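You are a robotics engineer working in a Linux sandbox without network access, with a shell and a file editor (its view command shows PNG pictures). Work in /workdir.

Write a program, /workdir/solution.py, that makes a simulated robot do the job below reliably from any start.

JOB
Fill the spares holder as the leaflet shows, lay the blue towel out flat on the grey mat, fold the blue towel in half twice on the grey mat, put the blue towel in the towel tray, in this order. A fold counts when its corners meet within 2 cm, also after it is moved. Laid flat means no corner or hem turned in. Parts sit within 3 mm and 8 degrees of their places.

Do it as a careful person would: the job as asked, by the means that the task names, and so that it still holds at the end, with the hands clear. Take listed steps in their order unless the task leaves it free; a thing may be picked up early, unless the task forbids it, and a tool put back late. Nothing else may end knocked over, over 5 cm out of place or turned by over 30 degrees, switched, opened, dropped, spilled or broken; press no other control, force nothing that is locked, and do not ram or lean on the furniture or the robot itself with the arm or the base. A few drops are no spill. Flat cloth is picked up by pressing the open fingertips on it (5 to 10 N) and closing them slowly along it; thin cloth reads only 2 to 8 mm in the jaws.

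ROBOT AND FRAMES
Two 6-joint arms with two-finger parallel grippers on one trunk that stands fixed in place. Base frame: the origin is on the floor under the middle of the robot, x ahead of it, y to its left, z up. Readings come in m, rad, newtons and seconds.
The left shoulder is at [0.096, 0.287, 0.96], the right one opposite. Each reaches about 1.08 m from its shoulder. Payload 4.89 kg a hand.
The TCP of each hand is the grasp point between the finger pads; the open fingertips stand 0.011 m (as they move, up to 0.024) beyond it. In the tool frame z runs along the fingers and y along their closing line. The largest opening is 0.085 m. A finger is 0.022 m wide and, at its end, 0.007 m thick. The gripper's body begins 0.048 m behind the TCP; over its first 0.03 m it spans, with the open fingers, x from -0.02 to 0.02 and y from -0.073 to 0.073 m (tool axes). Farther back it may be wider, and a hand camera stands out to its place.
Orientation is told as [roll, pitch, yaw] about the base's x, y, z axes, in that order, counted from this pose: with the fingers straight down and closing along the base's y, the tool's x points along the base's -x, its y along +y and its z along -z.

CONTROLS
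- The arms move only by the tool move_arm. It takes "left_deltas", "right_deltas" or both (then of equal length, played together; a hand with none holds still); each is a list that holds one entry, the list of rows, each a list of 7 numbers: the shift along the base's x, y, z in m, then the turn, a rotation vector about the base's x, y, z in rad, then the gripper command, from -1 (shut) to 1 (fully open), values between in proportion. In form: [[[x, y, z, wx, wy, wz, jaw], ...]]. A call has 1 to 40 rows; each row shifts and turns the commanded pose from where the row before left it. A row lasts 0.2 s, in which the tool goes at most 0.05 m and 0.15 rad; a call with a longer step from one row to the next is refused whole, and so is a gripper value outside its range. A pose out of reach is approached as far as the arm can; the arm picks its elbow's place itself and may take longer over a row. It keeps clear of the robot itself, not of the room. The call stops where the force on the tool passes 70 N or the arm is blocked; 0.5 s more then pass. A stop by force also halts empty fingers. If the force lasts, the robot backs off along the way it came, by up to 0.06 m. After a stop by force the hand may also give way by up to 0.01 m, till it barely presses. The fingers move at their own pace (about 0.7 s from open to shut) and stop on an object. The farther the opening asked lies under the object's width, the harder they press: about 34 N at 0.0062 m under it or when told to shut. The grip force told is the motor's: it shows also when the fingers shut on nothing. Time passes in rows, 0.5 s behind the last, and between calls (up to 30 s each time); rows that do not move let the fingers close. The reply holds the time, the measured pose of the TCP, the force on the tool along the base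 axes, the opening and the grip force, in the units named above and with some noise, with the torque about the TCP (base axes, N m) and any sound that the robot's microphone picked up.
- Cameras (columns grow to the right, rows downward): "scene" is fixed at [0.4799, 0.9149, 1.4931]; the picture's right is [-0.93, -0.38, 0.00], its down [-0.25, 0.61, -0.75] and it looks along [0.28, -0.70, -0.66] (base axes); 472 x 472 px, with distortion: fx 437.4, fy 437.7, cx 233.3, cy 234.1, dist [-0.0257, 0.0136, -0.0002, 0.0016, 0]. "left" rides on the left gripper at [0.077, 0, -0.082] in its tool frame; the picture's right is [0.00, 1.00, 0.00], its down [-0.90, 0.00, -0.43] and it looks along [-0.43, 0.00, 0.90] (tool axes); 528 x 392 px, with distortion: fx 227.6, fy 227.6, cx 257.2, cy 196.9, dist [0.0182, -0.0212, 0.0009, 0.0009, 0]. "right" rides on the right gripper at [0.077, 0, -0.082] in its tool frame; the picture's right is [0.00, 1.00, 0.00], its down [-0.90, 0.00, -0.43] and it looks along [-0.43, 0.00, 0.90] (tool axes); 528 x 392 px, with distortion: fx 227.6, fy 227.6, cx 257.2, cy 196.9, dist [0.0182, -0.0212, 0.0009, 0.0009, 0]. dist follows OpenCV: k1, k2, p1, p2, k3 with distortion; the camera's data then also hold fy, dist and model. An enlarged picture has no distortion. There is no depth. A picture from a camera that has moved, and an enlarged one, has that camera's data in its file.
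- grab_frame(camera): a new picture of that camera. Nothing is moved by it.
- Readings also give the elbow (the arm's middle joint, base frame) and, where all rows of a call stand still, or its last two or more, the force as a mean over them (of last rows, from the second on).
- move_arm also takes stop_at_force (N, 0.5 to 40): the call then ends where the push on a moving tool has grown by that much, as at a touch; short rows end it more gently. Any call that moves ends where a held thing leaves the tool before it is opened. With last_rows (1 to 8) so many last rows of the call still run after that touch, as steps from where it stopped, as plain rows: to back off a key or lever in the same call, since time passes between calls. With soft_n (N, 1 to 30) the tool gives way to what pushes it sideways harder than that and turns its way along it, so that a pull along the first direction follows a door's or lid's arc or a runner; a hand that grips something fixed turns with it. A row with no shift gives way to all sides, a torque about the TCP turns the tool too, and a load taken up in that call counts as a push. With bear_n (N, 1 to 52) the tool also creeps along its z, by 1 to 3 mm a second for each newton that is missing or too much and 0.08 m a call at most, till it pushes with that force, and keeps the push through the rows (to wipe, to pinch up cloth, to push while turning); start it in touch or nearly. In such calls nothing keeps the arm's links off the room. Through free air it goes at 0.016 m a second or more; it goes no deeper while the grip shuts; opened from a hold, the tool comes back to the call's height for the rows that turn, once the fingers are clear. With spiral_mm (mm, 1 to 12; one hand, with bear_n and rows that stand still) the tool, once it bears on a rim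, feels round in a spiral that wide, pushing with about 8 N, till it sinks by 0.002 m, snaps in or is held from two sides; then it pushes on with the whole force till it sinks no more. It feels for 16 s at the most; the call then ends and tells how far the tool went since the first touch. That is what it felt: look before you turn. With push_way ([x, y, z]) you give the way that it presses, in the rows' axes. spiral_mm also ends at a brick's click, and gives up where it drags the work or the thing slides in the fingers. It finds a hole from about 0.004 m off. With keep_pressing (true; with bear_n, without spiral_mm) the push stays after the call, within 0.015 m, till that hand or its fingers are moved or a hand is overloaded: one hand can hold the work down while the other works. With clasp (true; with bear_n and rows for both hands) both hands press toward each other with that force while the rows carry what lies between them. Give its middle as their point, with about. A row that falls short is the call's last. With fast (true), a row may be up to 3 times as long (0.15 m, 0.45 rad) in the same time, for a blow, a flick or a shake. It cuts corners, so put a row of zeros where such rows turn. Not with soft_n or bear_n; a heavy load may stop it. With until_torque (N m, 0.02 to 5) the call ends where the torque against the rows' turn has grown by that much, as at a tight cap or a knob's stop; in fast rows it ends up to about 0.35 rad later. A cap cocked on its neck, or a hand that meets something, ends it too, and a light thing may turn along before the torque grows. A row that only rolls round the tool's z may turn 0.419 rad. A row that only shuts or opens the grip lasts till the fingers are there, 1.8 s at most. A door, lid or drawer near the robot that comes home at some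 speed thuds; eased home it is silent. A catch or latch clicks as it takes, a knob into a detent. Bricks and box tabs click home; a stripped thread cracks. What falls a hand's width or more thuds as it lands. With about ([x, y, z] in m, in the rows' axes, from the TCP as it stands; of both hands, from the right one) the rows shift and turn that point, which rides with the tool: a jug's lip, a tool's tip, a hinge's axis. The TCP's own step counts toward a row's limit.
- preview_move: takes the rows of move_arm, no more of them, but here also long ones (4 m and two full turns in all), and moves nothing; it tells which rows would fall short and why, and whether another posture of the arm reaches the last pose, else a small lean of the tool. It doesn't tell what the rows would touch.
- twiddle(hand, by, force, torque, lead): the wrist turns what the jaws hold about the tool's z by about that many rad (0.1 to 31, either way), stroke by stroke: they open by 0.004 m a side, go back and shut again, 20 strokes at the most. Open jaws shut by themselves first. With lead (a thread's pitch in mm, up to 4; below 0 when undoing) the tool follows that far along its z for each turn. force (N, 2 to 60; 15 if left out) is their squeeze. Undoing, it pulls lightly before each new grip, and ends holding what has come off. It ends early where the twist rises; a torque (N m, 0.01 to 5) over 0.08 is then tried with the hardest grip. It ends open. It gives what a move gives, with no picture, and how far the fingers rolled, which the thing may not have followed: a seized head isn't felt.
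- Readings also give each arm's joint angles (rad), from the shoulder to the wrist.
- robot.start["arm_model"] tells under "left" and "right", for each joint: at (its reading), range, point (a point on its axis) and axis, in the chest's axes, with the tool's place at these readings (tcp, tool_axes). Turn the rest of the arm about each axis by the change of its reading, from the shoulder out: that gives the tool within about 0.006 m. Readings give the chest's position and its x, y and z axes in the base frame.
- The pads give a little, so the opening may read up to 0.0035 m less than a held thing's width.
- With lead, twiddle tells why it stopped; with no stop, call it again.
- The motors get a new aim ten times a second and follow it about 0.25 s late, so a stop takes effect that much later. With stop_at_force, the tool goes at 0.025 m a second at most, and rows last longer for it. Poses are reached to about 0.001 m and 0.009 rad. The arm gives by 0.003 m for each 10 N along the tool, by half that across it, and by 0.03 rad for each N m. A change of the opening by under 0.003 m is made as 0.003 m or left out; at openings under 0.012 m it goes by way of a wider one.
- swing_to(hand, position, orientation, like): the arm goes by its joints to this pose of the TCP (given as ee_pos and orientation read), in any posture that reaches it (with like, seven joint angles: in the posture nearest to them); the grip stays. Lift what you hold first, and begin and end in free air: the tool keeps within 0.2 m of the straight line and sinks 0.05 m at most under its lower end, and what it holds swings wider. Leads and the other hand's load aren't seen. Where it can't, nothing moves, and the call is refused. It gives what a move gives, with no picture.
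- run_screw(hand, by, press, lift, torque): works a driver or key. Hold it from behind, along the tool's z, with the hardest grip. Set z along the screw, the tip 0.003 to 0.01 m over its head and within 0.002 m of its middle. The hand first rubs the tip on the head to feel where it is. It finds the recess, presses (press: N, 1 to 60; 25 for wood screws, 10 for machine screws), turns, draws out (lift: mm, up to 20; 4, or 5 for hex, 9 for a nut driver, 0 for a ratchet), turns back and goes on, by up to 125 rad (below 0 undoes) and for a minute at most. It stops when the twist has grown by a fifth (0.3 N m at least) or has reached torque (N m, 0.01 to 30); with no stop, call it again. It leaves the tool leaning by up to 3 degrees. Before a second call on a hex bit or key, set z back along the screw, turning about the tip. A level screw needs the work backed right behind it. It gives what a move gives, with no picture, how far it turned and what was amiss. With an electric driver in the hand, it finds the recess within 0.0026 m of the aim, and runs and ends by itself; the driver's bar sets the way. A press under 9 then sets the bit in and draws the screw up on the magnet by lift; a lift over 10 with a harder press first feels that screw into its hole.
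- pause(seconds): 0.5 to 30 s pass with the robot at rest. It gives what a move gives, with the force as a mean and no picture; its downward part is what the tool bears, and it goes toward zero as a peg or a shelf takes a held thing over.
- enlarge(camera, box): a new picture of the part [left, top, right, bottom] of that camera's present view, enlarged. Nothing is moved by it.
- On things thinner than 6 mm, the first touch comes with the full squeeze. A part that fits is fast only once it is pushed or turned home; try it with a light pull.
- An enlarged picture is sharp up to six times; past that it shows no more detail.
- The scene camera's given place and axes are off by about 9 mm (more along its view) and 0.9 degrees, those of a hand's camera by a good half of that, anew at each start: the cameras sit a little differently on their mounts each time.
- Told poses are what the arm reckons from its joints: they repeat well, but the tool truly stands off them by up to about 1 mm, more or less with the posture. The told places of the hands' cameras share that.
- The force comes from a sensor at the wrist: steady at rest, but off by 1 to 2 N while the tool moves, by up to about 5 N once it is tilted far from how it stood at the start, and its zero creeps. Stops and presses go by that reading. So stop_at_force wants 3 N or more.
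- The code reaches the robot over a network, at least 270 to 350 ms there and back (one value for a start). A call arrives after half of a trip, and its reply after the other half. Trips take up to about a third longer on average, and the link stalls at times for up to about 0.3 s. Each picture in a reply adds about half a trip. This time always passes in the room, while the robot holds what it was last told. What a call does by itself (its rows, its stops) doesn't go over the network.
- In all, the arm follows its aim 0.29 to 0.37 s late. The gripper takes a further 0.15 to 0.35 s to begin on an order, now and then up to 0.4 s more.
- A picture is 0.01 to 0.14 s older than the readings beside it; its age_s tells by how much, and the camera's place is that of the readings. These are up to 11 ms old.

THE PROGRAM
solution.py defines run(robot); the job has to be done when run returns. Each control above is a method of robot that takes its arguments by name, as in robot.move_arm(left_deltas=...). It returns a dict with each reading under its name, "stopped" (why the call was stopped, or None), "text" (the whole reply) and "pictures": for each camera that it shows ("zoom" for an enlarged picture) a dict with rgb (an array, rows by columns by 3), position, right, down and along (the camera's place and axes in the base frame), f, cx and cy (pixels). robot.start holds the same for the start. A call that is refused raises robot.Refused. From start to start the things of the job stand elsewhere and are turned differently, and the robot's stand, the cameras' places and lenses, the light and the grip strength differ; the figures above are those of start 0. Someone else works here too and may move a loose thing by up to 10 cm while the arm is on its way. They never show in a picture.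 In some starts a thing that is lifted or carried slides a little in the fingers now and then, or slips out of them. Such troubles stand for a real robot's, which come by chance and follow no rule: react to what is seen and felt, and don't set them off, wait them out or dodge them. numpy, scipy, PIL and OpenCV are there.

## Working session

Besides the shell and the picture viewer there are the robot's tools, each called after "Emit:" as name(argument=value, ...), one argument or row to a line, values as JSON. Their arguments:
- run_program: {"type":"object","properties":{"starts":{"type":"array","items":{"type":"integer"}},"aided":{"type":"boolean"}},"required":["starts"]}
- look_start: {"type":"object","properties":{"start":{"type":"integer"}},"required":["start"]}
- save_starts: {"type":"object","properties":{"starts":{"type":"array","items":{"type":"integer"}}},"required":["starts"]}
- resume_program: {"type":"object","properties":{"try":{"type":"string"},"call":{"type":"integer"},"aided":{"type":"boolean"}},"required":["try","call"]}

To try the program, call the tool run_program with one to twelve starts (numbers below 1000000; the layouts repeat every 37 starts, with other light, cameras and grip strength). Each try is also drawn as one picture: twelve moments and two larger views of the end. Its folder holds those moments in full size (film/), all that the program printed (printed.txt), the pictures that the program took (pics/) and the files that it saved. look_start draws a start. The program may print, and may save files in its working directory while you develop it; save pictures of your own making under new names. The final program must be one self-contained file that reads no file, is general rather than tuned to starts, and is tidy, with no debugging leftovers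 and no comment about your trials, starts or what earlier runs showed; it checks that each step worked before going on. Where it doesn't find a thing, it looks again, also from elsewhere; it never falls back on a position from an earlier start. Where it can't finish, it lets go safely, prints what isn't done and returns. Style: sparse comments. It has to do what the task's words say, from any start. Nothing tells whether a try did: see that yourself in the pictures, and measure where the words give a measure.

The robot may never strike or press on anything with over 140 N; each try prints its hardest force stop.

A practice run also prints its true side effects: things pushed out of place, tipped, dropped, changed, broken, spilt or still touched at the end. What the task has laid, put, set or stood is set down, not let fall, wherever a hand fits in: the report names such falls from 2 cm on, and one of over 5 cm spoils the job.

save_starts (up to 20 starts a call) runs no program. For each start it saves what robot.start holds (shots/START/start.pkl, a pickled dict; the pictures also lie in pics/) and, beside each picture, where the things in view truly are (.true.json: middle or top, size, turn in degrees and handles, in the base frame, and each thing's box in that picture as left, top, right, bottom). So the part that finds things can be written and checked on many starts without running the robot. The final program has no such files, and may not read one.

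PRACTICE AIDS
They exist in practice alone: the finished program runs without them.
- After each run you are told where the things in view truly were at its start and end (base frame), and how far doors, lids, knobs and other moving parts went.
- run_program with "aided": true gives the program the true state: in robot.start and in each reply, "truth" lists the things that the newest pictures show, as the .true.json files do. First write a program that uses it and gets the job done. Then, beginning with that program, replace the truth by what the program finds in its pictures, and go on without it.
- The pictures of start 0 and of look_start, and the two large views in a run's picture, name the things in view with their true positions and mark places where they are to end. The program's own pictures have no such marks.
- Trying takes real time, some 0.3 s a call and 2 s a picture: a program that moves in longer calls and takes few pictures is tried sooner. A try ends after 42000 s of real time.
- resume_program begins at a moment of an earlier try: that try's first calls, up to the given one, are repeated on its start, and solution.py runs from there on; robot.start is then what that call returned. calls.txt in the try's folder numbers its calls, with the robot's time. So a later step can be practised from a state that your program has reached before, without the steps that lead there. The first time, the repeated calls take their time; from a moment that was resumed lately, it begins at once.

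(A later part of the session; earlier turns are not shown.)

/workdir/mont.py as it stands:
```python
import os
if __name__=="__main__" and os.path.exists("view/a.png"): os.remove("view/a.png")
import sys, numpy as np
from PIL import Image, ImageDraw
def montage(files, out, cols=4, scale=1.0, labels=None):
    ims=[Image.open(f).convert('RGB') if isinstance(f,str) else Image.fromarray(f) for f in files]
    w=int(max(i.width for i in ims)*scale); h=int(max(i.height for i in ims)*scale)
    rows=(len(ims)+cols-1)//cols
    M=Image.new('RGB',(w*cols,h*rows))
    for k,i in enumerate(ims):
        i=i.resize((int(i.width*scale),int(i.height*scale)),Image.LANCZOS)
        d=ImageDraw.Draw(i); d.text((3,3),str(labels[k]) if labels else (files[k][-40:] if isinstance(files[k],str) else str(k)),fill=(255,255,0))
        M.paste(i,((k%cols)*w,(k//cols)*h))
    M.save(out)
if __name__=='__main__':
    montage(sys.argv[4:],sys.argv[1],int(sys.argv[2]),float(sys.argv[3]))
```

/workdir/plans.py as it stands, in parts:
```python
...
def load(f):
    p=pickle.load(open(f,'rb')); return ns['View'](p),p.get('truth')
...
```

```bash
cd /workdir; cat src/20_sight.py; cat t_dry6.py; cat mock.py; cat sm.sh dm.py pk.py; ls; ls runs | tail -30
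```

```text
USUAL_TABLE_HEIGHT = 0.74
MAT = 0.39
MAT_THICKNESS = 0.004
EDGING = 0.004
TRAY = np.array([0.226, 0.236])
TRAY_RIM = 0.03


def shares(rgb, blur=0.7):
    """Red, green and blue relative to their mean, and that mean."""
    f = cv2.GaussianBlur(rgb.astype(np.float32), (0, 0), blur)
    mean = f.mean(-1)
    return (f + 4) / (mean[..., None] + 4), mean


def greenness(rgb):
    share, _ = shares(rgb, 1.0)
    return share[..., 1] - np.maximum(share[..., 0], share[..., 2])


def clear_of_fingers(view, points):
    """Which points lie in the picture and aren't hidden by the open gripper."""
    local = (points - view.place) @ view.axes
    u, v = np.moveaxis(local[..., :2] / np.maximum(local[..., 2:], 1e-3), -1, 0)
    pixels = view.project(points)
    inside = np.all((pixels > 1) & (pixels < np.array(view.rgb.shape[1::-1]) - 2), -1)
    return inside & (local[..., 2] > 0.02) & ((v < 0.13) | (abs(u) < 0.24) & (v < 0.55))


def find_rectangle(views, grid, z, size, near=None):
    """Middle of the grey rectangle of this size that has the green table round it, and how well it fits."""
    total, seen = np.zeros(grid.shape), np.zeros(grid.shape)
    for view in views:
        clear = clear_of_fingers(view, grid.points(z))
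        total += clear * np.clip((greenness(view.plan(grid, z)) - 0.07) / 0.04, -1, 1)
        seen += clear
    green = total / np.maximum(seen, 1)

    def summed(margin):
        cells = np.round((size + 2 * margin) / grid.cell).astype(int) | 1
        return ndimage.uniform_filter(green, cells, mode="constant") * cells.prod(), cells.prod()

    (outer, n_outer), (edge, n_edge), (inner, n_inner) = summed(0.014), summed(0), summed(-0.014)
    score = ((outer - edge) / (n_outer - n_edge) - (edge - inner) / (n_edge - n_inner) - inner / n_inner) / 3
    best = np.unravel_index(np.argmax(score), score.shape)
    return grid.place(best[::-1]), score[best]


def speckle_matches(views, grid, z, search):
    """Pixels at which two views show the same patch of the mat."""
    half, plans = 24, []
    for view in views:
        grey = view.plan(grid, z).astype(np.float32).mean(-1)
        points = grid.points(z)
        clear = clear_of_fingers(view, points) & (np.linalg.norm(points - view.place, axis=-1) < 0.5)
        band = cv2.GaussianBlur(grey, (0, 0), 1.2) - cv2.GaussianBlur(grey, (0, 0), 5)
        plans.append((np.clip(band, -8, 8), ndimage.minimum_filter(clear, 2 * half + 9)))
    matches, reach = [], half + search
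    for row in range(reach, grid.shape[0] - reach, 36):
        for column in range(reach, grid.shape[1] - reach, 36):
            for i, j in itertools.combinations([k for k, plan in enumerate(plans) if plan[1][row, column]], 2):
                patch = plans[i][0][row - half:row + half + 1, column - half:column + half + 1]
                area = plans[j][0][row - reach:row + reach + 1, column - reach:column + reach + 1]
                score = cv2.matchTemplate(area, patch, cv2.TM_CCOEFF_NORMED)
                r, c = np.unravel_index(np.argmax(score), score.shape)
                if score[r, c] > 0.55 and 0 < min(r, c) and max(r, c) < 2 * search:
                    shift = np.array([c + peak_offset(score[r, c - 1:c + 2]), r + peak_offset(score[r - 1:r + 2, c])]) - search
                    ends = grid.place([(column, row), (column, row) + shift])
                    matches.append((i, j, *(views[k].project([*xy, z]) for k, xy in zip((i, j), ends))))
    return matches


def peak_offset(three):
    a, b, c = three
    return 0.5 * (a - c) / min(a - 2 * b + c, -1e-9)


def fit_mounts(shots, mat, z):
    """How each hand camera sits on its mount, from views of the mat's speckles at height z."""
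    views = [view for _, view in shots]
    grid = Grid(mat, MAT / 2 - 0.006, 0.001)
    spread = np.tile([0.005] * 3 + [0.01] * 3, 2)
    mounts = np.zeros(12)

    def mount(values):
        for hand, view in shots:
            view.set_mount(values[:6] if hand == "left" else values[6:])

    for search in (22, 4):
        matches = speckle_matches(views, grid, z, search)
        if len(matches) < 40:
            raise Trouble("too little of the mat was seen to set up the cameras")
        owners = np.array([m[:2] for m in matches])
        pixels = np.array([m[2:] for m in matches])

        def misfit(values):
            mount(values)
            places = np.zeros(pixels.shape)
            for k in np.unique(owners):
                places[owners == k] = views[k].on_level(pixels[owners == k], z)
            return np.r_[(places[:, 0] - places[:, 1]).ravel() / 0.0005, values / spread]

        fit = least_squares(misfit, mounts, x_scale=spread, loss="soft_l1" if search > 4 else "cauchy")
        mounts = fit.x
        mount(mounts)
    return {"left": mounts[:6], "right": mounts[6:]}, 0.0005 * np.median(abs(fit.fun)), len(matches)


class Bench:
    """The table and the mat; finding them also sets up the hand cameras."""

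    def __init__(self, arms):
        self.arms = arms
        self.set_height(USUAL_TABLE_HEIGHT)
        self.find_mat()
        self.feel_height()
        self.set_up_cameras()

    def set_height(self, table_z):
        self.table_z, self.mat_z = table_z, table_z + MAT_THICKNESS

    def floor(self, xy):
        return np.where(np.abs(xy[..., :2] - self.mat).max(-1) < MAT / 2, self.mat_z, self.table_z)

    def aside(self, hand):
        return pose([0.58, self.mat[1] + SIDE[hand] * 0.36], self.table_z + 0.3)

    def find_mat(self):
        arms = self.arms
        for x, y, lean in ((0.66, 0.2, 0.15), (0.6, 0.3, 0.25), (0.74, 0.15, 0.1)):
            arms.move({**{h: pose((x, SIDE[h] * y), self.table_z + 0.34, 0, (lean, 0)) for h in HANDS}, **{h + "_width": FULL_OPEN for h in HANDS}})
            self.first_shots = [(h, arms.look(h)) for h in HANDS]
            self.mat, score = self.mat_in(self.first_shots)
            if score > 0.45:
                return
        raise Trouble("the grey mat was not found")

    def mat_in(self, shots):
        return find_rectangle([view for _, view in shots], Grid((0.85, 0), np.array([0.45, 0.55]), 0.002), self.mat_z, np.array([MAT, MAT]))

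    def near_edge(self):
        """The x at which the table ends on the robot's side."""
        grid = Grid(self.mat - [MAT / 2 + 0.06, 0], np.array([0.055, 0.15]), 0.001)
        green = np.mean([np.median(greenness(view.plan(grid, self.table_z)), axis=1) for _, view in self.first_shots], axis=0)
        row = np.argmax(green)
        row += np.argmax(green[row:] < green.max() / 2)
        return grid.place((0, row))[0] - EDGING

    def feel_height(self):
        arms = self.arms
        spots = {h: arms.tips(h, self.mat + [-0.1, SIDE[h] * 0.11], self.mat_z + 0.012, 0) for h in HANDS}
        arms.move({**{h: raised(p, 0.1) for h, p in spots.items()}, **{h + "_width": 0.0 for h in HANDS}}, {**spots, "step": 0.03})
        arms.move({**spots, "rows": 14}, bear_n=5)
        heights = [fingertips(arms.measured(h))[2] for h in HANDS if arms.force(h)[2] > 3]
        if heights:
            self.set_height(np.mean(heights) + 0.0002 - MAT_THICKNESS)
        arms.move({h: raised(p, 0.1) for h, p in spots.items()})

    def set_up_cameras(self):
        arms, shots = self.arms, list(self.first_shots)
        for yaw, height, lean, x in ((1.4, 0.21, 0.0, -0.08), (0.0, 0.14, 0.4, -0.02), (-1.4, 0.21, 0.0, -0.08), (-2.8, 0.16, 0.0, -0.04)):
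            leg = {h: pose(self.mat + [x, SIDE[h] * 0.19], self.table_z + height, SIDE[h] * yaw, (lean, 0)) for h in HANDS}
            arms.move({**leg, **{h + "_width": FULL_OPEN for h in HANDS}})
            shots += [(h, arms.look(h)) for h in HANDS]
        arms.mount = fit_mounts(shots, self.mat, self.mat_z)[0]
        self.mat = self.mat_in(self.first_shots)[0]
        self.edge = self.near_edge()
        grid = Grid(self.mat, MAT / 2 - 0.02, 0.004)
        self.grey = {h: np.median(view.plan(grid, self.mat_z)[clear_of_fingers(view, grid.points(self.mat_z))], 0) for h, view in self.first_shots}
        arms.move({h: self.aside(h) for h in HANDS})
from t_dry import *
for mat in ((0.871,-0.1),(0.871,0.1),(0.821,0.0),(0.821,-0.1),(0.821,0.1)):
    A,B=setup(mat); S=Spreading(A,B); F=Folding(A,B); print(mat)
    A.robot.thing=lambda n:{'own_corners':[[0,0,0]]*4,'lies_open':1,'top_z':0,'top':[0,0,0]}
    low=[1,None]; rows0=A.rows
    def rows(legs):
        a0=dict(A.aim); r=rows0(legs)
        for leg in legs:
            for h in HANDS:
                if h in leg:
                    for f in np.linspace(0,1,6):
                        b=A.balls(h,a0[h]+f*(leg[h]-a0[h]),A.opening[h]); b=np.r_[b[:-6],b[-2:]]
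                        gap=np.hypot(np.maximum(B.edge-b[:,0],0),np.maximum(b[:,2]-.744,0))-b[:,3]
                        if gap.min()<low[0]: low[:]=gap.min(),(h,int(np.argmin(gap)))
                    a0[h]=leg[h]
        return r
    A.rows=rows
    def att(name,fn):
        low[0]=1
        try: fn()
        except Trouble as e: print(name,L,W,'TROUBLE',e)
        if low[0]<0.02: print(name,'low',low)
    for L,W in (TOWEL,TOWEL[::-1]):
        poly[0]=rect(-.175,L-.175,-W/2-.01,W/2-.01)
        poly[0]=[(0.06,0.0),(-0.15,0.0),(-0.2,-0.42),(-0.02,-0.2)]; tp=S.take_peak
        def peak(sh): poly[0]=[(0.07,0.18),(-0.13,-0.02),(0.07,-0.22)]; tp(S.survey('left',.05))
        S.take_peak=peak; att('open_out',lambda:S.open_out(S.survey())); S.set_down(); S.take_peak=tp
        poly[0]=rect(-.175,L-.175,-W/2-.01,W/2-.01); c=S.survey().named()
        att('iron',lambda:S.iron({h: (c["near", h], -way) for h, way in S.diagonals(c, "near").items()}))
        att('turn',lambda:S.turn_over(S.survey(),.008)); att('turn',lambda:S.turn_over(S.survey(),.04))
        att('fold1',lambda:F.first_fold(F.survey()))
        w=heading(ASLANT); l=across(w); H=L/2
        0 and print('  after fold1', {h:np.round(fingertips(A.aim[h])[:2]-mat,3) for h in HANDS})
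        N=np.array([-.253,-.707*(W-H)/2-.015]); poly[0]=[N,N+w*H,N+w*H+l*W,N+l*W]
        att('fold2',lambda:F.second_fold(F.survey(x=-.22))); F.set_down()
        N=N+l*W/2; poly[0]=[N,N+w*H,N+w*H+l*W/2,N+l*W/2]; att('tray',lambda:F.to_tray(F.survey(y=0),F.find_tray()[0]))
"""Kinematic stand-in for the robot with replayed pictures: catches coding errors only."""
import pickle,glob,numpy as np,sys,os
from scipy.spatial.transform import Rotation
class Mock:
    class Refused(Exception): pass
    def __init__(s,start,pics):
        s.start=pickle.load(open(f'/workdir/shots/{start}/start.pkl','rb')); s.r={k:v for k,v in s.start.items() if k!='pictures'}; s.pics=pics; s.hold=None
    def reply(s,**k): return dict(s.r,stopped=None,text='',pictures={},**k)
    def move_arm(s,**kw):
        for h in('left','right'):
            if h+'_deltas' in kw:
                rows=np.array(kw[h+'_deltas'][0]); assert 1<=len(rows)<=40 and np.linalg.norm(rows[:,:3],axis=1).max()<=0.05 and np.linalg.norm(rows[:,3:6],axis=1).max()<=0.15,rows
                R=Rotation.from_euler('xyz',s.r[h+'_orientation'])
                for r in rows: R=Rotation.from_rotvec(r[3:6])*R
                s.r[h+'_orientation']=R.as_euler('xyz').tolist(); s.r[h+'_ee_pos']=(s.r[h+'_ee_pos']+rows[:,:3].sum(0)-[0,0,0.016*('spiral_mm' in kw)]).tolist()
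                s.r[h+'_gripper_width']=max((rows[-1,6]+1)/2*0.085,s.hold() if s.hold else 0.002)
        s.r['t']+=1
        return s.reply()
    def pause(s,**k): return s.reply()
    def grab_frame(s,camera,box=None):
        r=s.reply(); p=s.pics(s,camera,box); r['pictures']={camera if box is None else 'zoom':p}; r['truth']=p.get('truth'); return r
    def enlarge(s,camera,box):
        assert 0<=box[0]<box[2]<=528 and 0<=box[1]<box[3]<=392,box
        return s.grab_frame(camera,box)
#!/bin/bash
# sm.sh RUN [pattern]: compact notes per start
P=${2:-'survey.*\||corner|trouble|length|share 0.[6-9]|result'}
for d in $(ls -d runs/$1_start* | sort -V); do echo "== ${d##*start}"; grep -h '^#' $d/log.txt | grep -E "$P" | sed -E 's/^# //; s/survey/S/; s/share //; s/^corner //; s/ mid .*//; s/length [0-9]+/L/; s/true //; s/truth/t/; s/short /s/; s/cut /c/; s/ side /,/; s/ z /z/; s/left/l/; s/right/r/; s/ first//; s/ ironed/I/' | cut -c1-150 | awk '/^(L|[0-9]+ [lr])/{printf "%s; ",$0; n=1; next}{if(n)print ""; n=0; print}END{if(n)print ""}'; done
"""dm.py cols scale run:first:count ... -> montage of survey dumps"""
import sys,glob,os,cv2,numpy as np
from mont import montage
out=[]
for a in sys.argv[3:]:
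    run,first,count=(a.split(':')+['0','99'])[:3] if a.count(':')==0 else a.split(':')
    fs=sorted(glob.glob(f'runs/{run[:3]}_start{run[4:]}/d_*.png'))[int(first):][:int(count)]
    for f in fs:
        im=cv2.imread(f)[...,::-1]
        out.append((np.clip(im.astype(float)*1.35,0,255).astype(np.uint8),run+' '+f.split('d_')[1][:-4]))
if os.path.exists('view/a.png'): os.remove('view/a.png')
montage([s[0] for s in out],'view/a.png',int(sys.argv[1]),float(sys.argv[2]),[s[1] for s in out])
"""pk.py cols scale run:first:last ... -> the program's pictures between two calls"""
from off import *
import os
out=[]
for a in sys.argv[3:]:
    run,lo,hi=a.split(':')
    for f in sorted(glob.glob(f'runs/{run[:3]}_start{run[4:]}/p*.pkl')):
        n=int(os.path.basename(f)[1:].split('_')[0])
        if not int(lo)<=n<=int(hi): continue
        v,tr=load(f); im=np.clip(v.rgb.astype(float)*1.35,0,255).astype(np.uint8)
        t=thing(tr or [],'blue towel')
        if t:
            for k,p in enumerate(v.project(np.array(t['own_corners']))):
                if abs(p).max()<3000: cv2.circle(im,tuple(np.int32(p)),5,(255,0,0),1); cv2.putText(im,str(k),tuple(np.int32(p+5)),0,0.5,(255,255,0))
        out.append((cv2.resize(im,(528,392)),run+' '+os.path.basename(f)[1:-4]))
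if os.path.exists('view/a.png'): os.remove('view/a.png')
montage([s[0] for s in out],'view/a.png',int(sys.argv[1]),float(sys.argv[2]),[s[1] for s in out])
build.sh
crop.py
dm.py
ed.py
exp
fstrip.py
lastc.py
lg.sh
mock.py
mont.py
off.py
pics
pk.py
plans.py
runs
sheet.py
shots
show.sh
sm.sh
solution.py
src
src_v2
src_v3
src_v4
src_v5
src_v6
start0
strip.py
t_cal.py
t_cl.py
t_col.py
t_cross.py
t_det.py
t_det2.py
t_dry.py
t_dry2.py
t_dry3.py
t_dry4.py
t_dry5.py
t_dry6.py
t_edge.py
t_flat.py
t_hold.py
t_hold2.py
t_par.py
t_par2.py
t_par3.py
t_tray.py
view
027_start21
027_start3
027_start4
027_start5
027_start6
027_start7
028_start1
028_start16
028_start17
028_start18
028_start2
028_start20
028_start21
028_start3
028_start4
028_start5
028_start6
028_start7
029_start1
029_start16
029_start17
029_start18
029_start2
029_start20
029_start21
029_start3
029_start4
029_start5
029_start6
029_start7
```

```bash
cd /workdir; mkdir -p /tmp/m; ./sm.sh 029 'survey.*\||trouble|overhang|result|clamp|variant' | cut -c1-170 | head -120; cat t_dry.py
```

```text
== 1
variant 1 0.008
S 181 0.979 t 0.97 | 13/47 z40 | 0/4 z1 | 1/3 z6 | 7/20 z26 [270 306 269 316] skew -8
S 187 0.988 t 0.98 | 11/46 z41 | 1/2 z4 | 0/3 z4 | 9/22 z26 [272 309 275 318] skew -9
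trouble 187 the hands would get in each other's way
S 191 0.989 t 0.98 | 12/46 z41 | 1/2 z4 | 1/3 z4 | 9/23 z26 [271 310 276 318] skew -9
S 197 0.992 t 0.98 | 11/45 z41 | 1/2 z3 | 1/1 z4 | 9/23 z26 [271 310 277 318] skew -9
trouble 197 the hands would get in each other's way
S 201 0.993 t 0.98 | 11/45 z41 | 1/2 z3 | 1/2 z4 | 8/22 z26 [271 311 276 317] skew -8
S 207 0.993 t 0.98 | 9/44 z41 | 1/1 z3 | 0/3 z3 | 9/23 z26 [271 310 277 318] skew -10
trouble 207 the hands would get in each other's way
S 211 0.993 t 0.98 | 8/43 z41 | 2/2 z3 | 1/2 z3 | 9/23 z26 [271 310 277 318] skew -10
result fold1 222 gaps [5, 34, 264, 269, 274, 278] [[-1, 0, -2], [-1, 4, 3], [-2, -1, 1], [19, -4, -29]]
overhang 222 30.0 45.6 -45.6
grip 227 clamp False [('l', 0.0025)]
result fold2 246 gaps [4, 6, 6, 37, 37, 41] [[0, -1, 6], [-2, 2, 4], [-3, -3, 1], [1, -37, 16]]
result tray 257 gaps [6, 7, 8, 36, 42, 43] [[-43, 88, 7], [-48, 93, 6], [-48, 90, 1], [-29, 56, 17]]
== 2
trouble 123 the back cap slipped from the fingers
variant 2 0.025
S 216 0.997 t 0.98 | -4/2 z10 | 1/2 z13 | 2/1 z1 | 46/83 z7 [278 309 276 325] skew -15
S 222 1.001 t 0.99 | -4/2 z9 | 1/1 z7 | 2/1 z1 | 44/81 z8 [277 312 279 325] skew -15
S 227 1.004 t 0.99 | 2/1 z2 | 4/1 z2 | 4/4 z-4 | 40/81 z8 [274 316 278 324] skew -9
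overhang 227 [3, 7]
trouble 228 out of reach
S 232 1.000 t 0.99 | 2/1 z2 | 3/1 z2 | 5/4 z-4 | 42/80 z8 [276 315 280 321] skew -9
S 238 1.001 t 0.99 | 2/1 z2 | 3/2 z2 | 4/4 z-5 | 41/81 z8 [276 315 280 323] skew -9
S 243 1.005 t 1.0 | 3/3 z2 | 4/2 z0 | 3/3 z-7 | 43/82 z8 [275 319 278 325] skew -14
overhang 243 [10, 10]
trouble 244 out of reach
S 248 0.996 t 1.0 | 3/2 z2 | 4/1 z0 | 2/3 z-7 | 43/80 z8 [276 317 278 319] skew -14
S 254 0.995 t 1.0 | 4/3 z1 | 4/1 z-3 | 2/3 z-8 | 43/82 z8 [275 315 277 320] skew -12
S 259 1.004 t 1.0 | 3/2 z1 | 4/1 z-4 | 2/3 z-9 | 43/83 z8 [275 316 278 325] skew -13
overhang 259 [11, 12]
trouble 260 out of reach
S 264 0.995 t 1.0 | 3/2 z1 | 6/1 z-4 | 1/5 z-9 | 42/81 z8 [274 317 279 318] skew -13
S 270 0.994 t 1.0 | 4/1 z1 | 4/1 z-4 | 1/4 z-9 | 43/81 z8 [275 315 277 318] skew -12
S 275 1.003 t 1.0 | 5/2 z1 | 6/3 z-4 | 0/3 z-9 | 40/81 z8 [275 319 277 321] skew -14
overhang 275 [13, 13]
trouble 276 out of reach
S 280 0.994 t 1.0 | 3/3 z1 | 4/0 z-4 | -0/5 z-9 | 42/81 z8 [275 317 276 317] skew -14
result fold1 291 gaps [19, 38, 256, 274, 277, 295] [[2, 4, -21], [-5, -1, 8], [-16, -15, 1], [7, -32, -9]]
overhang 291 29.0 45.4 -46.8
grip 296 clamp False [('l', 0.0024)]
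result fold2 315 gaps [12, 23, 24, 35, 41, 49] [[-3, 0, 9], [4, -5, 1], [-11, -22, 2], [36, -12, 12]]
result tray 326 gaps [10, 23, 24, 78, 84, 85] [[-53, 62, 9], [-48, 64, 1], [-56, 41, 1], [10, 8, 26]]
== 3
variant 3 0.04
S 186 0.991 t 0.98 | 6/4 z2 | 2/1 z3 | 2/0 z4 | 28/48 z16 [277 312 273 315] skew 2
S 192 1.007 t 0.99 | 8/6 z1 | 3/1 z3 | 3/0 z2 | 30/51 z16 [276 318 279 318] skew -3
S 197 1.009 t 1.0 | 8/6 z1 | 5/1 z-4 | 4/3 z-7 | 32/51 z16 [275 319 277 320] skew -1
overhang 197 [12, 15]
trouble 198 out of reach
S 202 1.001 t 1.0 | 9/6 z1 | 4/1 z-4 | 3/2 z-7 | 31/51 z16 [276 318 277 315] skew -1
S 208 1.003 t 1.0 | 9/6 z1 | 4/1 z-5 | 3/1 z-8 | 32/51 z16 [277 318 276 317] skew -3
S 213 1.010 t 1.0 | 9/7 z1 | 6/3 z-7 | 4/2 z-8 | 32/51 z16 [278 322 276 320] skew -2
overhang 213 [14, 15]
trouble 214 out of reach
S 218 1.000 t 1.0 | 7/5 z1 | 5/1 z-7 | 2/2 z-8 | 32/52 z16 [278 315 277 316] skew -5
S 224 1.001 t 1.0 | 8/6 z1 | 6/1 z-7 | 3/1 z-8 | 31/51 z16 [277 318 277 317] skew -3
S 229 1.011 t 0.99 | 9/7 z1 | 7/3 z-8 | 4/3 z-8 | 32/51 z16 [277 322 278 320] skew -1
overhang 229 [16, 18]
trouble 230 out of reach
S 234 1.001 t 0.99 | 7/5 z1 | 6/1 z-8 | 3/2 z-8 | 31/50 z16 [277 315 277 315] skew -3
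S 240 0.999 t 0.98 | 8/4 z1 | 6/0 z-9 | 3/1 z-8 | 32/51 z16 [278 315 276 316] skew -3
S 245 1.009 t 0.98 | 9/6 z1 | 7/2 z-9 | 3/2 z-9 | 32/51 z16 [277 319 277 320] skew -2
overhang 245 [17, 20]
trouble 246 out of reach
S 250 0.998 t 0.98 | 9/5 z1 | 7/1 z-9 | 3/2 z-9 | 31/50 z16 [277 317 275 316] skew -1
result fold1 261 gaps [6, 26, 267, 268, 277, 277] [[-1, 1, -3], [-2, 1, 4], [1, -3, 1], [14, 1, -24]]
overhang 261 30.0 45.1 -44.8
grip 266 clamp False [('l', 0.0023)]
result fold2 285 gaps [5, 7, 7, 34, 35, 37] [[-7, -1, 5], [-2, 1, 5], [-3, -5, 1], [-7, -32, 21]]
result tray 296 gaps [5, 5, 6, 40, 43, 45] [[-51, 86, 6], [-52, 91, 6], [-52, 87, 1], [-35, 52, 20]]
== 4
variant 4 0.008
S 203 1.004 t 0.98 | 0/15 z19 | 3/3 z1 | 4/3 z6 | 31/47 z23 [320 272 317 277] skew -6
S 209 1.009 t 0.99 | -0/12 z17 | 3/2 z1 | 3/1 z4 | 30/46 z22 [316 276 319 276] skew -5
S 214 1.006 t 0.98 | 1/13 z16 | 7/3 z-8 | 3/3 z2 | 31/48 z23 [317 281 314 279] skew -10
overhang 214 [10, -17]
trouble 215 out of reach
S 219 1.000 t 0.98 | 1/12 z16 | 7/2 z-8 | 3/3 z2 | 31/48 z23 [317 278 313 278] skew -10
S 225 1.001 t 0.98 | 1/12 z17 | 6/1 z-6 | 3/3 z1 | 30/46 z23 [316 275 315 278] skew -2
S 230 1.016 t 0.99 | 1/13 z16 | 8/5 z-9 | 5/5 z1 | 28/46 z23 [315 283 317 280] skew -1
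overhang 230 [13, -8]
trouble 231 out of reach
S 235 1.007 t 0.99 | 2/12 z16 | 8/2 z-9 | 4/4 z1 | 29/47 z23 [316 279 317 280] skew -1
S 241 1.006 t 0.99 | 1/11 z16 | 8/2 z-9 | 3/4 z2 | 30/47 z23 [317 276 318 277] skew -0
S 246 1.018 t 0.99 | 0/12 z16 | 8/4 z-10 | 5/4 z2 | 29/46 z23 [316 280 317 281] skew 1
overhang 246 [15, -4]
trouble 247 out of reach
S 251 1.009 t 0.99 | 1/11 z16 | 9/2 z-10 | 3/4 z2 | 29/46 z23 [316 277 317 279] skew 0
S 257 1.008 t 0.99 | 1/11 z16 | 8/1 z-10 | 4/4 z2 | 30/47 z23 [317 276 317 280] skew 2
S 262 1.017 t 1.0 | 1/12 z16 | 10/5 z-12 | 5/4 z2 | 29/47 z23 [316 282 317 280] skew -2
overhang 262 [17, -3]
trouble 263 out of reach
S 267 1.008 t 1.0 | 2/11 z16 | 11/3 z-12 | 3/4 z2 | 29/46 z23 [315 277 317 279] skew -3
result fold1 278 gaps [4, 34, 296, 300, 313, 316] [[-1, 2, -10], [26, 1, -31], [-1, 0, 1], [-1, 4, 2]]
overhang 278 27.0 45.3 -45.4
grip 283 clamp False [('l', 0.0016)]
result fold2 302 gaps [5, 10, 11, 181, 183, 192] [[-3, -5, 6], [-12, -187, 18], [-4, -7, 1], [-1, 4, 1]]
result tray 313 gaps [5, 13, 16, 194, 207, 210] [[-78, 87, 5], [44, -63, 26], [-86, 96, 1], [-85, 101, 3]]
== 5
variant 5 0.025
S 187 0.858 t 0.84 | -2/48 z11 | 3/22 z31 | 5/3 z1 | 16/43 z19 [220 307 244 304] skew -22
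overhang 198 [4, 6]
trouble 199 out of reach
trouble 222 a tip of the towel would not be picked up
S 311 0.986 t 0.98 | 5/3 z1 | 0/3 z9 | 5/5 z1 | -2/4 z3 [308 270 311 271] skew 0
S 317 1.002 t 1.0 | 4/2 z2 | 2/1 z4 | 3/4 z1 | -1/4 z4 [309 274 318 272] skew -6
S 322 0.986 t 0.98 | 3/1 z2 | 5/5 z0 | 3/3 z-3 | 1/3 z3 [313 277 302 274] skew -13
overhang 322 [2, -11]
trouble 323 out of reach
S 327 0.983 t 0.98 | 4/1 z2 | 5/4 z0 | 3/4 z-3 | 1/3 z3 [313 276 301 273] skew -12
result fold1 338 gaps [7, 9, 308, 310, 313, 315] [[-1, -5, 1], [-3, 0, 5], [2, 6, -13], [1, 1, -21]]
overhang 338 27.0 44.7 -45.9
grip 343 clamp False [('l', 0.0028)]
result fold2 362 gaps [8, 10, 14, 15, 17, 17] [[-7, -13, 1], [-5, -3, 1], [-14, -3, 13], [-6, -3, 15]]
result tray 373 gaps [6, 7, 14, 14, 15, 16] [[-68, 78, 1], [-68, 84, 2], [-71, 76, 15], [-64, 76, 14]]
== 6
"""Dry run of the towel code on drawn pictures: catches coding errors and unreachable poses."""
import sys, os; sys.path.insert(0,'/workdir'); os.chdir('/tmp/m')
from solution import *
import solution
from mock import Mock
poly=[None]; MATXY=[None]
def pics(s,cam,box):
    R=Rotation.from_euler('xyz',s.r[cam+'_orientation']).as_matrix()@TOOL_DOWN
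    ax=CAMERA_AXES@R.T
    f,cx,cy,w,h=228.,262.,196.,528,392
    if box is not None:
        k=528/(box[2]-box[0]); f*=k; cx=(cx-box[0])*k; cy=(cy-box[1])*k; h=int((box[3]-box[1])*k)
    p=dict(position=np.array(s.r[cam+'_ee_pos'])+R@CAMERA_PLACE,right=ax[0],down=ax[1],along=ax[2],f=f,cx=cx,cy=cy,rgb=np.zeros((h,w,3),np.uint8))
    v=View(p); xy=v.on_level(np.dstack(np.meshgrid(np.arange(w),np.arange(h))).astype(float),0.746)
    img=np.zeros((h,w,3),np.uint8); img[:]=(90,125,95)
    img[np.abs(xy-MATXY[0]).max(-1)<0.195]=(130,130,130)
    img[np.all(np.abs(xy-MATXY[0]-[0.15,-0.345])<TRAY/2,-1)]=(60,60,62)
    P=np.array(poly[0])+MATXY[0]; ins=np.ones((h,w),bool)
    for a,b in zip(P,np.roll(P,-1,0)): ins&=((xy-a)@across(b-a))>0
    img[ins]=(60,100,190); p['rgb']=img; p['truth']=[]; return p
def rect(x0,x1,y0,y1): return [(x1,y1),(x0,y1),(x0,y0),(x1,y0)]
def setup(mat):
    MATXY[0]=np.array(mat); m=Mock(1,pics)
    return resume(m,f"# mounts {{'left':[0]*6,'right':[0]*6}} grey {{'left':np.array([130.]*3),'right':np.array([130.]*3)}} mat {list(mat)}")
def attempt(name,fn):
    try: fn(); print(name,'ok')
    except Trouble as e: print(name,'TROUBLE',e)
if __name__=='__main__':
  for mat in ((0.871,-0.1),(0.871,0.1),(0.821,0.0)):
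    A,B=setup(mat); S=Spreading(A,B); F=Folding(A,B); print(mat)
    poly[0]=rect(-0.2,-0.04,-0.45,-0.28); attempt('open_out',lambda:S.open_out(S.survey())); S.set_down()
    poly[0]=[(0.0,0.0),(-0.15,-0.1),(-0.1,-0.42),(-0.02,-0.2)]; attempt('open_out',lambda:S.open_out(S.survey())); S.set_down()
    for L,W in (TOWEL,TOWEL[::-1]):
        poly[0]=rect(-L/2,L/2,-W/2-.01,W/2-.01); [(attempt('lay_again',lambda:S.lay_again(S.survey(),e)),S.set_down()) for e in ('near','far')]
        attempt('flat',lambda:print(S.lay_flat(1).share))
        attempt('fold1',lambda:F.first_fold(F.survey()))
        poly[0]=rect(-L/2,0,-W/2,W/2); attempt('fold2',lambda:F.second_fold(F.survey()))
        poly[0]=rect(-L/2,0,-.1,W/2-.1); attempt('tray',lambda:F.to_tray(F.survey(),F.find_tray()[0]))
```

```bash
cd /workdir; ./sm.sh 029 'result|clamp|box' | cut -c1-150 | sed -n 28,200p; for s in 1 3 5 21; do ls runs/029_start$s/ | grep d_ | tail -3 | tr '\n' ' '; echo; done; python3 dm.py 4 0.75 029_1:-2:2 029_3:-2:2 029_5:-2:2 029_21:-2:2
```

```text
result tray 313 gaps [5, 13, 16, 194, 207, 210] [[-78, 87, 5], [44, -63, 26], [-86, 96, 1], [-85, 101, 3]]
== 5
result fold1 338 gaps [7, 9, 308, 310, 313, 315] [[-1, -5, 1], [-3, 0, 5], [2, 6, -13], [1, 1, -21]]
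box [143. 323.] 0.51
grip 343 clamp False [('l', 0.0028)]
result fold2 362 gaps [8, 10, 14, 15, 17, 17] [[-7, -13, 1], [-5, -3, 1], [-14, -3, 13], [-6, -3, 15]]
box [146. 162.] 0.258
result tray 373 gaps [6, 7, 14, 14, 15, 16] [[-68, 78, 1], [-68, 84, 2], [-71, 76, 15], [-64, 76, 14]]
== 6
result fold1 260 gaps [18, 34, 259, 267, 277, 284] [[1, 3, -21], [-8, -6, 16], [-18, -5, 1], [8, -29, -13]]
box [171. 295.] 0.533
grip 265 clamp False [('l', 0.002)]
result fold2 284 gaps [9, 22, 23, 32, 40, 49] [[-6, -3, 16], [0, -9, 13], [-17, -17, 1], [27, -25, 21]]
box [156. 171.] 0.268
result tray 295 gaps [10, 20, 22, 42, 45, 55] [[-53, 55, 19], [-46, 61, 14], [-58, 48, 1], [-11, 45, 30]]
== 7
result fold1 195 gaps [8, 27, 262, 263, 276, 278] [[1, 1, -9], [-4, 0, 9], [-2, 1, 1], [23, 2, -24]]
box [162. 282.] 0.507
grip 200 clamp False [('l', 0.0024)]
result fold2 219 gaps [5, 7, 9, 40, 41, 43] [[-2, -1, 9], [-7, -1, 8], [-5, -1, 1], [-1, -40, 18]]
box [139. 163.] 0.254
result tray 230 gaps [6, 8, 10, 33, 34, 38] [[-30, 47, 9], [-36, 45, 9], [-36, 46, 1], [-17, 19, 20]]
== 16
result fold1 303 gaps [2, 4, 309, 310, 313, 315] [[2, 1, -19], [6, 3, -19], [0, 3, 1], [-2, 3, 2]]
box [145. 322.] 0.508
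grip 308 clamp False [('l', 0.003)]
result fold2 327 gaps [4, 7, 8, 16, 22, 22] [[0, -2, 9], [-10, -10, 19], [-2, -1, 1], [-2, 2, 3]]
box [142. 161.] 0.256
result tray 338 gaps [3, 3, 5, 19, 21, 21] [[-71, 96, 5], [-71, 81, 16], [-73, 95, 1], [-73, 97, 3]]
== 17
result fold1 285 gaps [8, 24, 259, 265, 271, 277] [[0, 0, -13], [-4, 5, 1], [4, 5, 1], [19, 0, -27]]
box [162. 283.] 0.512
grip 290 clamp False [('l', 0.0032)]
result fold2 309 gaps [5, 11, 11, 33, 38, 41] [[-6, -5, 9], [0, 1, 2], [2, -3, 1], [-2, -36, 19]]
box [139. 166.] 0.255
result tray 320 gaps [1, 17, 17, 34, 50, 50] [[-55, 77, 10], [-59, 91, 2], [-58, 91, 1], [-37, 49, 19]]
== 18
== 20
result fold1 260 gaps [7, 14, 263, 265, 268, 271] [[2, 1, -20], [-3, 1, 5], [-5, -4, 1], [11, -2, -30]]
box [162. 284.] 0.511
grip 265 clamp False [('l', 0.0036)]
result fold2 284 gaps [6, 11, 15, 29, 32, 33] [[-4, -2, 12], [-1, -4, 7], [-6, -12, 1], [1, -34, 19]]
box [141. 166.] 0.253
result tray 295 gaps [5, 8, 10, 37, 37, 38] [[-53, 53, 10], [-51, 55, 6], [-52, 49, 1], [-31, 25, 19]]
== 21
grip 201 clamp False [('l', 0.0015), ('r', 0.0015)]
grip 231 clamp False [('l', 0.0), ('r', 0.0)]
grip 288 clamp False [('l', 0.0015), ('r', 0.0015)]
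result fold1 312 gaps [2, 27, 267, 267, 277, 278] [[1, 1, -12], [-1, 2, 3], [0, 1, 1], [21, -1, -30]]
box [162. 283.] 0.52
grip 317 clamp False [('l', 0.0019)]
result fold2 336 gaps [2, 2, 4, 171, 172, 172] [[-1, 0, 5], [-1, -1, 3], [-1, -2, 1], [-47, -166, 13]]
box [147. 164.] 0.261
result tray 347 gaps [3, 6, 9, 38, 43, 45] [[-36, 68, 9], [-39, 70, 4], [-39, 69, 1], [-30, 38, 32]]
d_211.png d_222.png d_246.png 
d_250.png d_261.png d_285.png 
d_327.png d_338.png d_362.png 
d_301.png d_312.png d_336.png 
```

View /workdir/view/a.png

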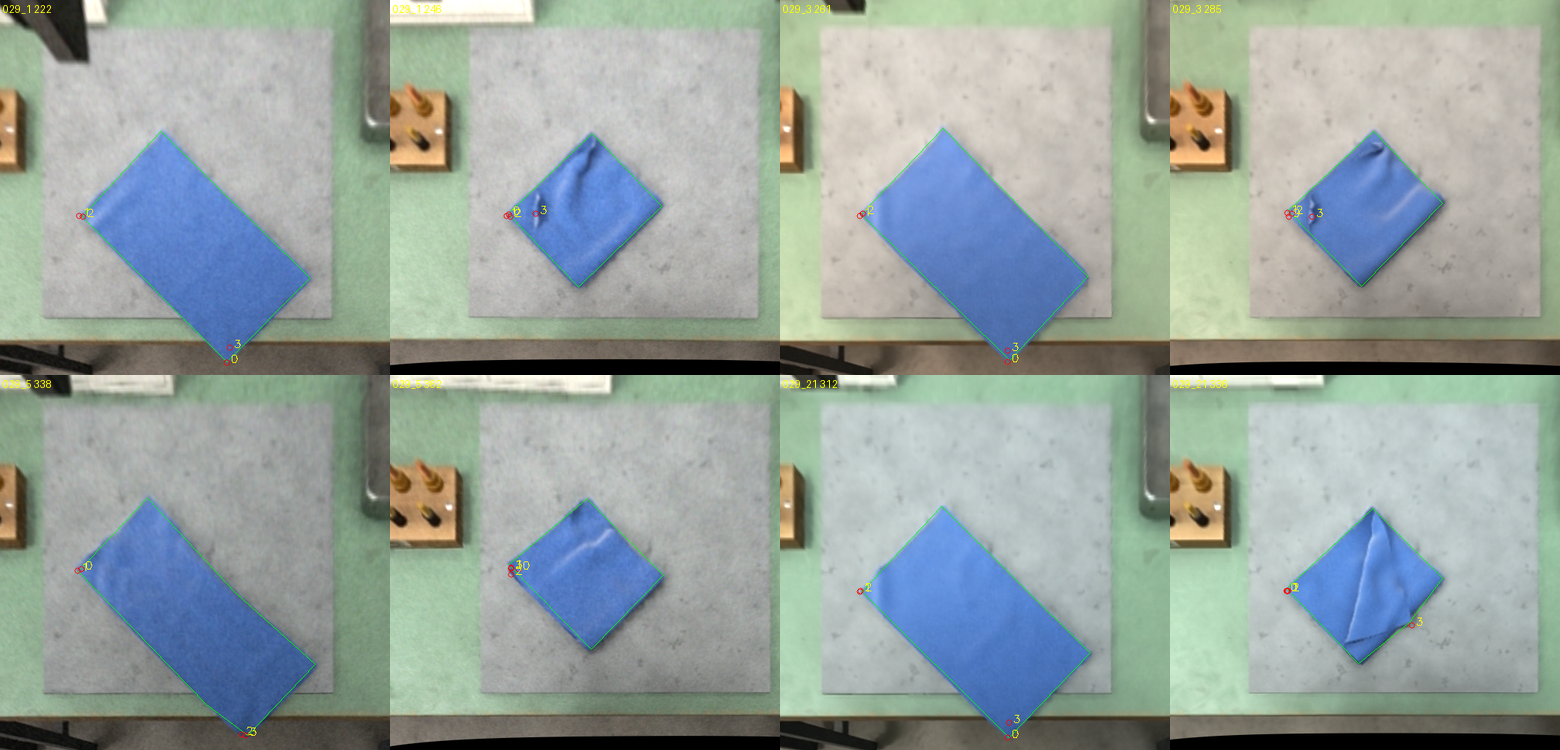

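```bash
cd /workdir; for s in 2 3 4 5 21; do grep -h "mounts" runs/029_start$s/log.txt | sed 's/.* mat/mat/'; grep -B1 -m1 "variant" runs/029_start$s/log.txt | cut -c1-60 | head -1;  grep -B1 -m1 "trouble.*out of reach" runs/029_start$s/log.txt | cut -c1-520; done; sed -n '/^185/,/^216/p' runs/029_start21/log.txt | cut -c1-260; python3 - <<'E'
import pickle,numpy as np
s=pickle.load(open('shots/1/start.pkl','rb'))
np.set_printoptions(precision=4,suppress=True)
for h in ('left','right'):
    for k,v in s['arm_model'][h].items(): print(h,k,np.array(v).tolist())
E
```

```text
mat [0.8200000000000001, -0.04999999999999993]
# seats 170 [0.5665 0.482  0.7057 0.7942 0.7206 0.7124 0.681
228 move_arm wall 798 t 563.3 | l [0.4805, 0.0793, 0.8633] F [-2.2, -1.0, -1.0] w 0.0605 | r [0.4877, -0.1609, 0.8755] F [-0.6, 0.2, 0.2] w 0.0605  TEXT right hand out of reach, approached as far as the arm can: row 22 (row 22: joint 4 at its end (1 is at the shoulder); short by 0.012 m and 0.087 rad)
# trouble 228 out of reach
mat [0.8200000000000001, 0.0]
# seats 135 [0.573  0.5748 0.7158 0.7468 0.7182 0.6893 0.682
198 move_arm wall 854 t 487.4 | l [0.4836, 0.1259, 0.8649] F [-3.0, -0.4, -3.9] w 0.0605 | r [0.4842, -0.1113, 0.8552] F [-0.3, 3.8, 0.6] w 0.0605  TEXT left hand out of reach, approached as far as the arm can: row 23 (row 23: joint 4 at its end (1 is at the shoulder); short by 0.041 m and 0.0 rad) / right hand out of reach, approached as far as the a
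# trouble 198 out of reach
mat [0.8200000000000001, -0.0020000000000000018]
# seats 135 [0.5092 0.4555 0.7023 0.7635 0.7751 0.8136 0.784
215 move_arm wall 892 t 506.5 | l [0.48, 0.1365, 0.8679] F [2.1, 1.1, 0.6] w 0.0604 | r [0.48, -0.1372, 0.8686] F [-1.2, -2.3, 0.9] w 0.06  TEXT left hand out of reach, approached as far as the arm can: row 22 (row 22: joint 4 at its end (1 is at the shoulder); short by 0.005 m and 0.035 rad) / right hand out of reach, approached as far as the
# trouble 215 out of reach
mat [0.8200000000000001, 0.050000000000000044]
# seats 135 [0.5985 0.5418 0.6492 0.747  0.8083 0.8177 0.829
199 move_arm wall 846 t 503.2 | l [0.4897, 0.1923, 0.8785] F [-1.7, -3.5, -0.6] w 0.0608 | r [0.4866, -0.0128, 0.8727] F [-0.4, -5.5, 3.2] w 0.0599  TEXT left hand out of reach, approached as far as the arm can: row 21 (row 21: joint 4 at its end (1 is at the shoulder); short by 0.011 m and 0.07 rad)
# trouble 199 out of reach
mat [0.8700000000000001, 0.0]
# seats 135 [0.5669 0.5041 0.7388 0.7665 0.7707 0.7716 0.795
268 move_arm wall 1054 t 606.4 | l [0.5525, 0.1154, 0.7445] F [2.9, 0.1, 0.1] w 0.0604 | r [0.552, -0.1225, 0.7543] F [-2.6, -1.2, -0.8] w 0.0604  TEXT right hand out of reach, approached as far as the arm can: row 25 (row 25: joint 4 at its end (1 is at the shoulder); short by 0.011 m and 0.017 rad)
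# trouble 268 out of reach
185 grab_frame wall 761 towel [[0.685, -0.106, 0.749], [0.708, 0.166, 0.748], [1.021, 0.134, 0.745], [0.966, -0.103, 0.766]] open 0.99 top 0.766
# survey 185 share 0.992 truth 0.99 | 9/4 z1 | 2/3 z4 | 1/2 z5 | 28/43 z22 [273 316 274 312] skew -2 mid [-23  21] 
186 move_arm wall 765 t 422.4 | l [0.754, 0.1123, 0.7724] F [0.8, -0.4, -0.5] w 0.0133 | r [0.7395, -0.0581, 0.773] F [-0.5, -0.3, 0.5] w 0.0125 
187 move_arm wall 770 t 424.2 | l [0.7541, 0.1126, 0.7697] F [-0.4, 0.1, 3.9] w 0.0133 | r [0.7397, -0.0582, 0.7698] F [-1.5, -0.6, 6.1] w 0.0125 {'bear_n': 5}
188 move_arm wall 781 t 426.9 | l [0.7335, 0.1375, 0.7585] F [1.6, -1.8, 1.0] w 0.079 | r [0.7138, -0.0792, 0.7602] F [0.1, 0.2, 0.4] w 0.0794 {'bear_n': 5}
189 move_arm wall 784 t 428.6 | l [0.7335, 0.1378, 0.8277] F [0.7, -0.6, -0.7] w 0.079 | r [0.7144, -0.0792, 0.8296] F [-0.7, 0.2, 0.1] w 0.0794 
# ironed 189
190 move_arm wall 787 t 433.2 | l [0.5799, 0.3616, 1.0407] F [0.7, -0.4, -0.6] w 0.079 | r [0.7255, -0.1012, 1.0859] F [-1.0, -0.4, -0.2] w 0.0851 
191 grab_frame wall 788 towel [[0.683, -0.108, 0.747], [0.706, 0.17, 0.748], [1.021, 0.135, 0.745], [0.966, -0.101, 0.766]] open 0.99 top 0.766
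# survey 191 share 0.995 truth 0.99 | 8/2 z1 | 1/0 z4 | 1/2 z3 | 26/43 z22 [270 318 277 312] skew -2 mid [-23  23] 
192 move_arm wall 791 t 436.8 | l [0.7403, 0.1299, 0.773] F [0.5, -0.4, -0.4] w 0.0 | r [0.7236, -0.0712, 0.7719] F [0.1, 0.5, 0.5] w 0.0 
193 move_arm wall 811 t 441.5 | l [0.6568, 0.1014, 0.7678] F [1.1, -0.2, -0.3] w 0.0 | r [0.6588, -0.102, 0.7682] F [-0.1, 0.4, 0.4] w 0.0 {'bear_n': 3}
194 move_arm wall 814 t 442.7 | l [0.6568, 0.1013, 0.828] F [0.8, -0.4, -0.8] w 0.0 | r [0.659, -0.1019, 0.8285] F [-0.6, 0.8, -0.1] w 0.0 
195 move_arm wall 815 t 445.6 | l [0.5803, 0.3604, 1.0404] F [1.1, -0.7, -0.7] w 0.0 | r [0.6443, -0.1002, 1.0868] F [-1.0, 0.2, 0.2] w 0.0851 
196 grab_frame wall 816 towel [[0.639, -0.132, 0.744], [0.637, 0.142, 0.742], [0.953, 0.139, 0.745], [0.92, -0.102, 0.765]] open 1.0 top 0.765
# survey 196 share 1.000 truth 1.0 | 9/4 z1 | 5/3 z-2 | 2/1 z0 | 29/45 z21 [273 323 273 315] skew -3 mid [-83   7] 
# overhang 196 [9, 7]
197 move_arm wall 821 t 454.6 | l [0.6139, 0.1229, 0.7445] F [2.6, 0.3, -0.1] w 0.0236 | r [0.6137, -0.1154, 0.7443] F [-2.6, -2.0, -0.5] w 0.0243 
198 enlarge wall 822 towel [[0.639, -0.132, 0.744], [0.637, 0.142, 0.742], [0.953, 0.139, 0.745], [0.92, -0.102, 0.765]] open 1.0 top 0.765
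199 enlarge wall 822 towel [[0.639, -0.132, 0.744], [0.637, 0.142, 0.742], [0.953, 0.139, 0.745], [0.92, -0.102, 0.765]] open 1.0 top 0.765
200 move_arm wall 823 t 456.9 | l [0.6197, 0.1227, 0.7442] F [2.4, 0.5, 0.3] w 0.0236 | r [0.6203, -0.1154, 0.7443] F [-2.6, -1.4, -0.6] w 0.0243 {'stop_at_force': 4}
201 move_arm wall 828 t 459.4 | l [0.6185, 0.1233, 0.745] F [2.7, 0.4, -0.1] w 0.0015 | r [0.6191, -0.1157, 0.7444] F [-2.4, -1.0, -0.6] w 0.0015 
# grip 201 clamp False [('left', 0.0015), ('right', 0.0015)]
202 move_arm wall 843 t 463.2 | l [0.6449, 0.1154, 1.1196] F [0.6, -0.4, -1.0] w 0.0015 | r [0.6451, -0.1166, 1.1195] F [-0.6, 0.1, 0.0] w 0.0015 
203 move_arm wall 850 t 464.7 | l [0.645, 0.1153, 1.1194] F [0.5, -0.3, -1.1] w 0.0015 | r [0.6448, -0.1165, 1.119] F [-0.9, 0.2, 0.1] w 0.0015 
204 move_arm wall 855 t 466.2 | l [0.6455, 0.1174, 1.1191] F [0.3, -0.7, -0.6] w 0.0015 | r [0.6453, -0.1198, 1.1189] F [-0.7, 0.8, 0.8] w 0.0015 
205 move_arm wall 862 t 467.6 | l [0.6452, 0.1201, 1.1192] F [0.8, -0.8, -0.3] w 0.0015 | r [0.6455, -0.1215, 1.1188] F [-0.6, 1.0, 0.3] w 0.0015 
206 move_arm wall 868 t 469.1 | l [0.6449, 0.1221, 1.119] F [0.4, -2.4, -0.9] w 0.0015 | r [0.6452, -0.1239, 1.1186] F [-0.5, 1.7, 0.2] w 0.0015 
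# span 206 0.2459 1.8
207 enlarge wall 870 towel [[0.646, -0.141, 1.099], [0.645, 0.141, 1.101], [0.654, 0.134, 0.786], [0.671, -0.113, 0.801]] open 0.06 top 1.102
208 enlarge wall 872 towel [[0.646, -0.141, 1.099], [0.645, 0.141, 1.101], [0.654, 0.134, 0.786], [0.67, -0.113, 0.801]] open 0.06 top 1.102
209 move_arm wall 902 t 477.0 | l [0.9583, 0.1182, 0.8108] F [0.0, -1.9, -1.3] w 0.0015 | r [0.9583, -0.13, 0.8104] F [-1.4, 1.3, 1.3] w 0.0015 
210 enlarge wall 903 towel [[0.962, -0.145, 0.791], [0.961, 0.136, 0.792], [0.664, 0.131, 0.747], [0.664, -0.14, 0.744]] open 0.96 top 0.794
211 enlarge wall 905 towel [[0.962, -0.145, 0.791], [0.961, 0.136, 0.792], [0.664, 0.131, 0.747], [0.664, -0.14, 0.744]] open 0.96 top 0.794
212 move_arm wall 910 t 479.4 | l [0.9581, 0.1183, 0.8108] F [0.2, -0.4, -1.1] w 0.0137 | r [0.9582, -0.1296, 0.8105] F [-0.8, 0.1, 0.7] w 0.0137 
213 move_arm wall 912 t 481.8 | l [0.9983, 0.1193, 0.8714] F [1.0, -0.9, -0.5] w 0.0137 | r [0.9988, -0.1311, 0.871] F [-1.1, 0.2, 0.9] w 0.0137 
# turned 213
214 move_arm wall 915 t 486.3 | l [0.5807, 0.3592, 1.041] F [0.8, -1.1, -0.5] w 0.0137 | r [0.7236, -0.1001, 1.0866] F [-1.0, 0.0, 0.5] w 0.0847 
215 grab_frame wall 916 towel [[0.982, -0.142, 0.746], [0.98, 0.134, 0.753], [0.664, 0.131, 0.747], [0.664, -0.14, 0.744]] open 1.0 top 0.753
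# survey 215 share 1.018 truth 1.0 | -3/3 z9 | 2/2 z3 | 4/1 z0 | 2/3 z2 [276 316 274 319] skew 3 mid [-46  -2] FLAT
216 move_arm wall 921 t 492.3 | l [0.7167, 0.0817, 0.7731] F [0.8, -0.9, -1.2] w 0.0137 | r [0.7145, -0.0889, 0.7736] F [-0.7, 0.1, 0.6] w 0.0129 
left at [-0.19443, 0.32044, 0.0, 1.53449, 1.85686, 1.57045, -0.19373]
left range [[-2.96706, 2.96706], [-1.65806, 1.95477], [0.0, 0.0], [0.03491, 2.86234], [-1.15192, 4.76475], [-2.96706, 2.96706], [-3.05433, 3.05433]]
left point [[0.06, 0.42, 0.0], [0.0867, 0.2846, 0.0], [0.0867, 0.2846, 0.0], [0.1927, 0.439, 0.4034], [0.5619, 0.5117, 0.2934], [0.5864, 0.3871, 0.2934], [0.6847, 0.4064, 0.1936]]
left axis [[0.0, 0.0, -1.0], [-0.1932, 0.9812, 0.0], [0.0, 0.0, 0.0], [-0.1932, 0.9812, 0.0], [0.1932, -0.9812, 0.0], [0.9812, 0.1932, 0.0018], [-0.0018, 0.0, 1.0]]
left slides [False, False, False, False, False, False, False]
left tcp [0.685, 0.4064, 0.0515]
left tool_axes [[-1.0, -0.0007, -0.0018], [-0.0007, 1.0, 0.0], [0.0018, 0.0, -1.0]]
right at [0.37437, 0.2597, 0.0, 1.61251, 1.87204, 1.57115, 0.37455]
right range [[-2.96706, 2.96706], [-1.65806, 1.95477], [0.0, 0.0], [0.03491, 2.86234], [-1.15192, 4.76475], [-2.96706, 2.96706], [-3.05433, 3.05433]]
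right point [[0.06, -0.42, 0.0], [0.0095, -0.2916, 0.0], [0.0095, -0.2916, 0.0], [0.159, -0.3736, 0.4107], [0.5074, -0.2367, 0.2943], [0.461, -0.1185, 0.2943], [0.5541, -0.082, 0.1943]]
right axis [[0.0, 0.0, 1.0], [-0.3656, 0.9308, 0.0], [0.0, 0.0, 0.0], [-0.3656, 0.9308, 0.0], [0.3656, -0.9308, 0.0], [-0.9308, -0.3656, 0.0002], [-0.0001, -0.0004, -1.0]]
right slides [False, False, False, False, False, False, False]
right tcp [0.5541, -0.082, 0.0523]
right tool_axes [[-1.0, 0.0002, 0.0001], [0.0002, 1.0, -0.0004], [-0.0001, -0.0004, -1.0]]
```

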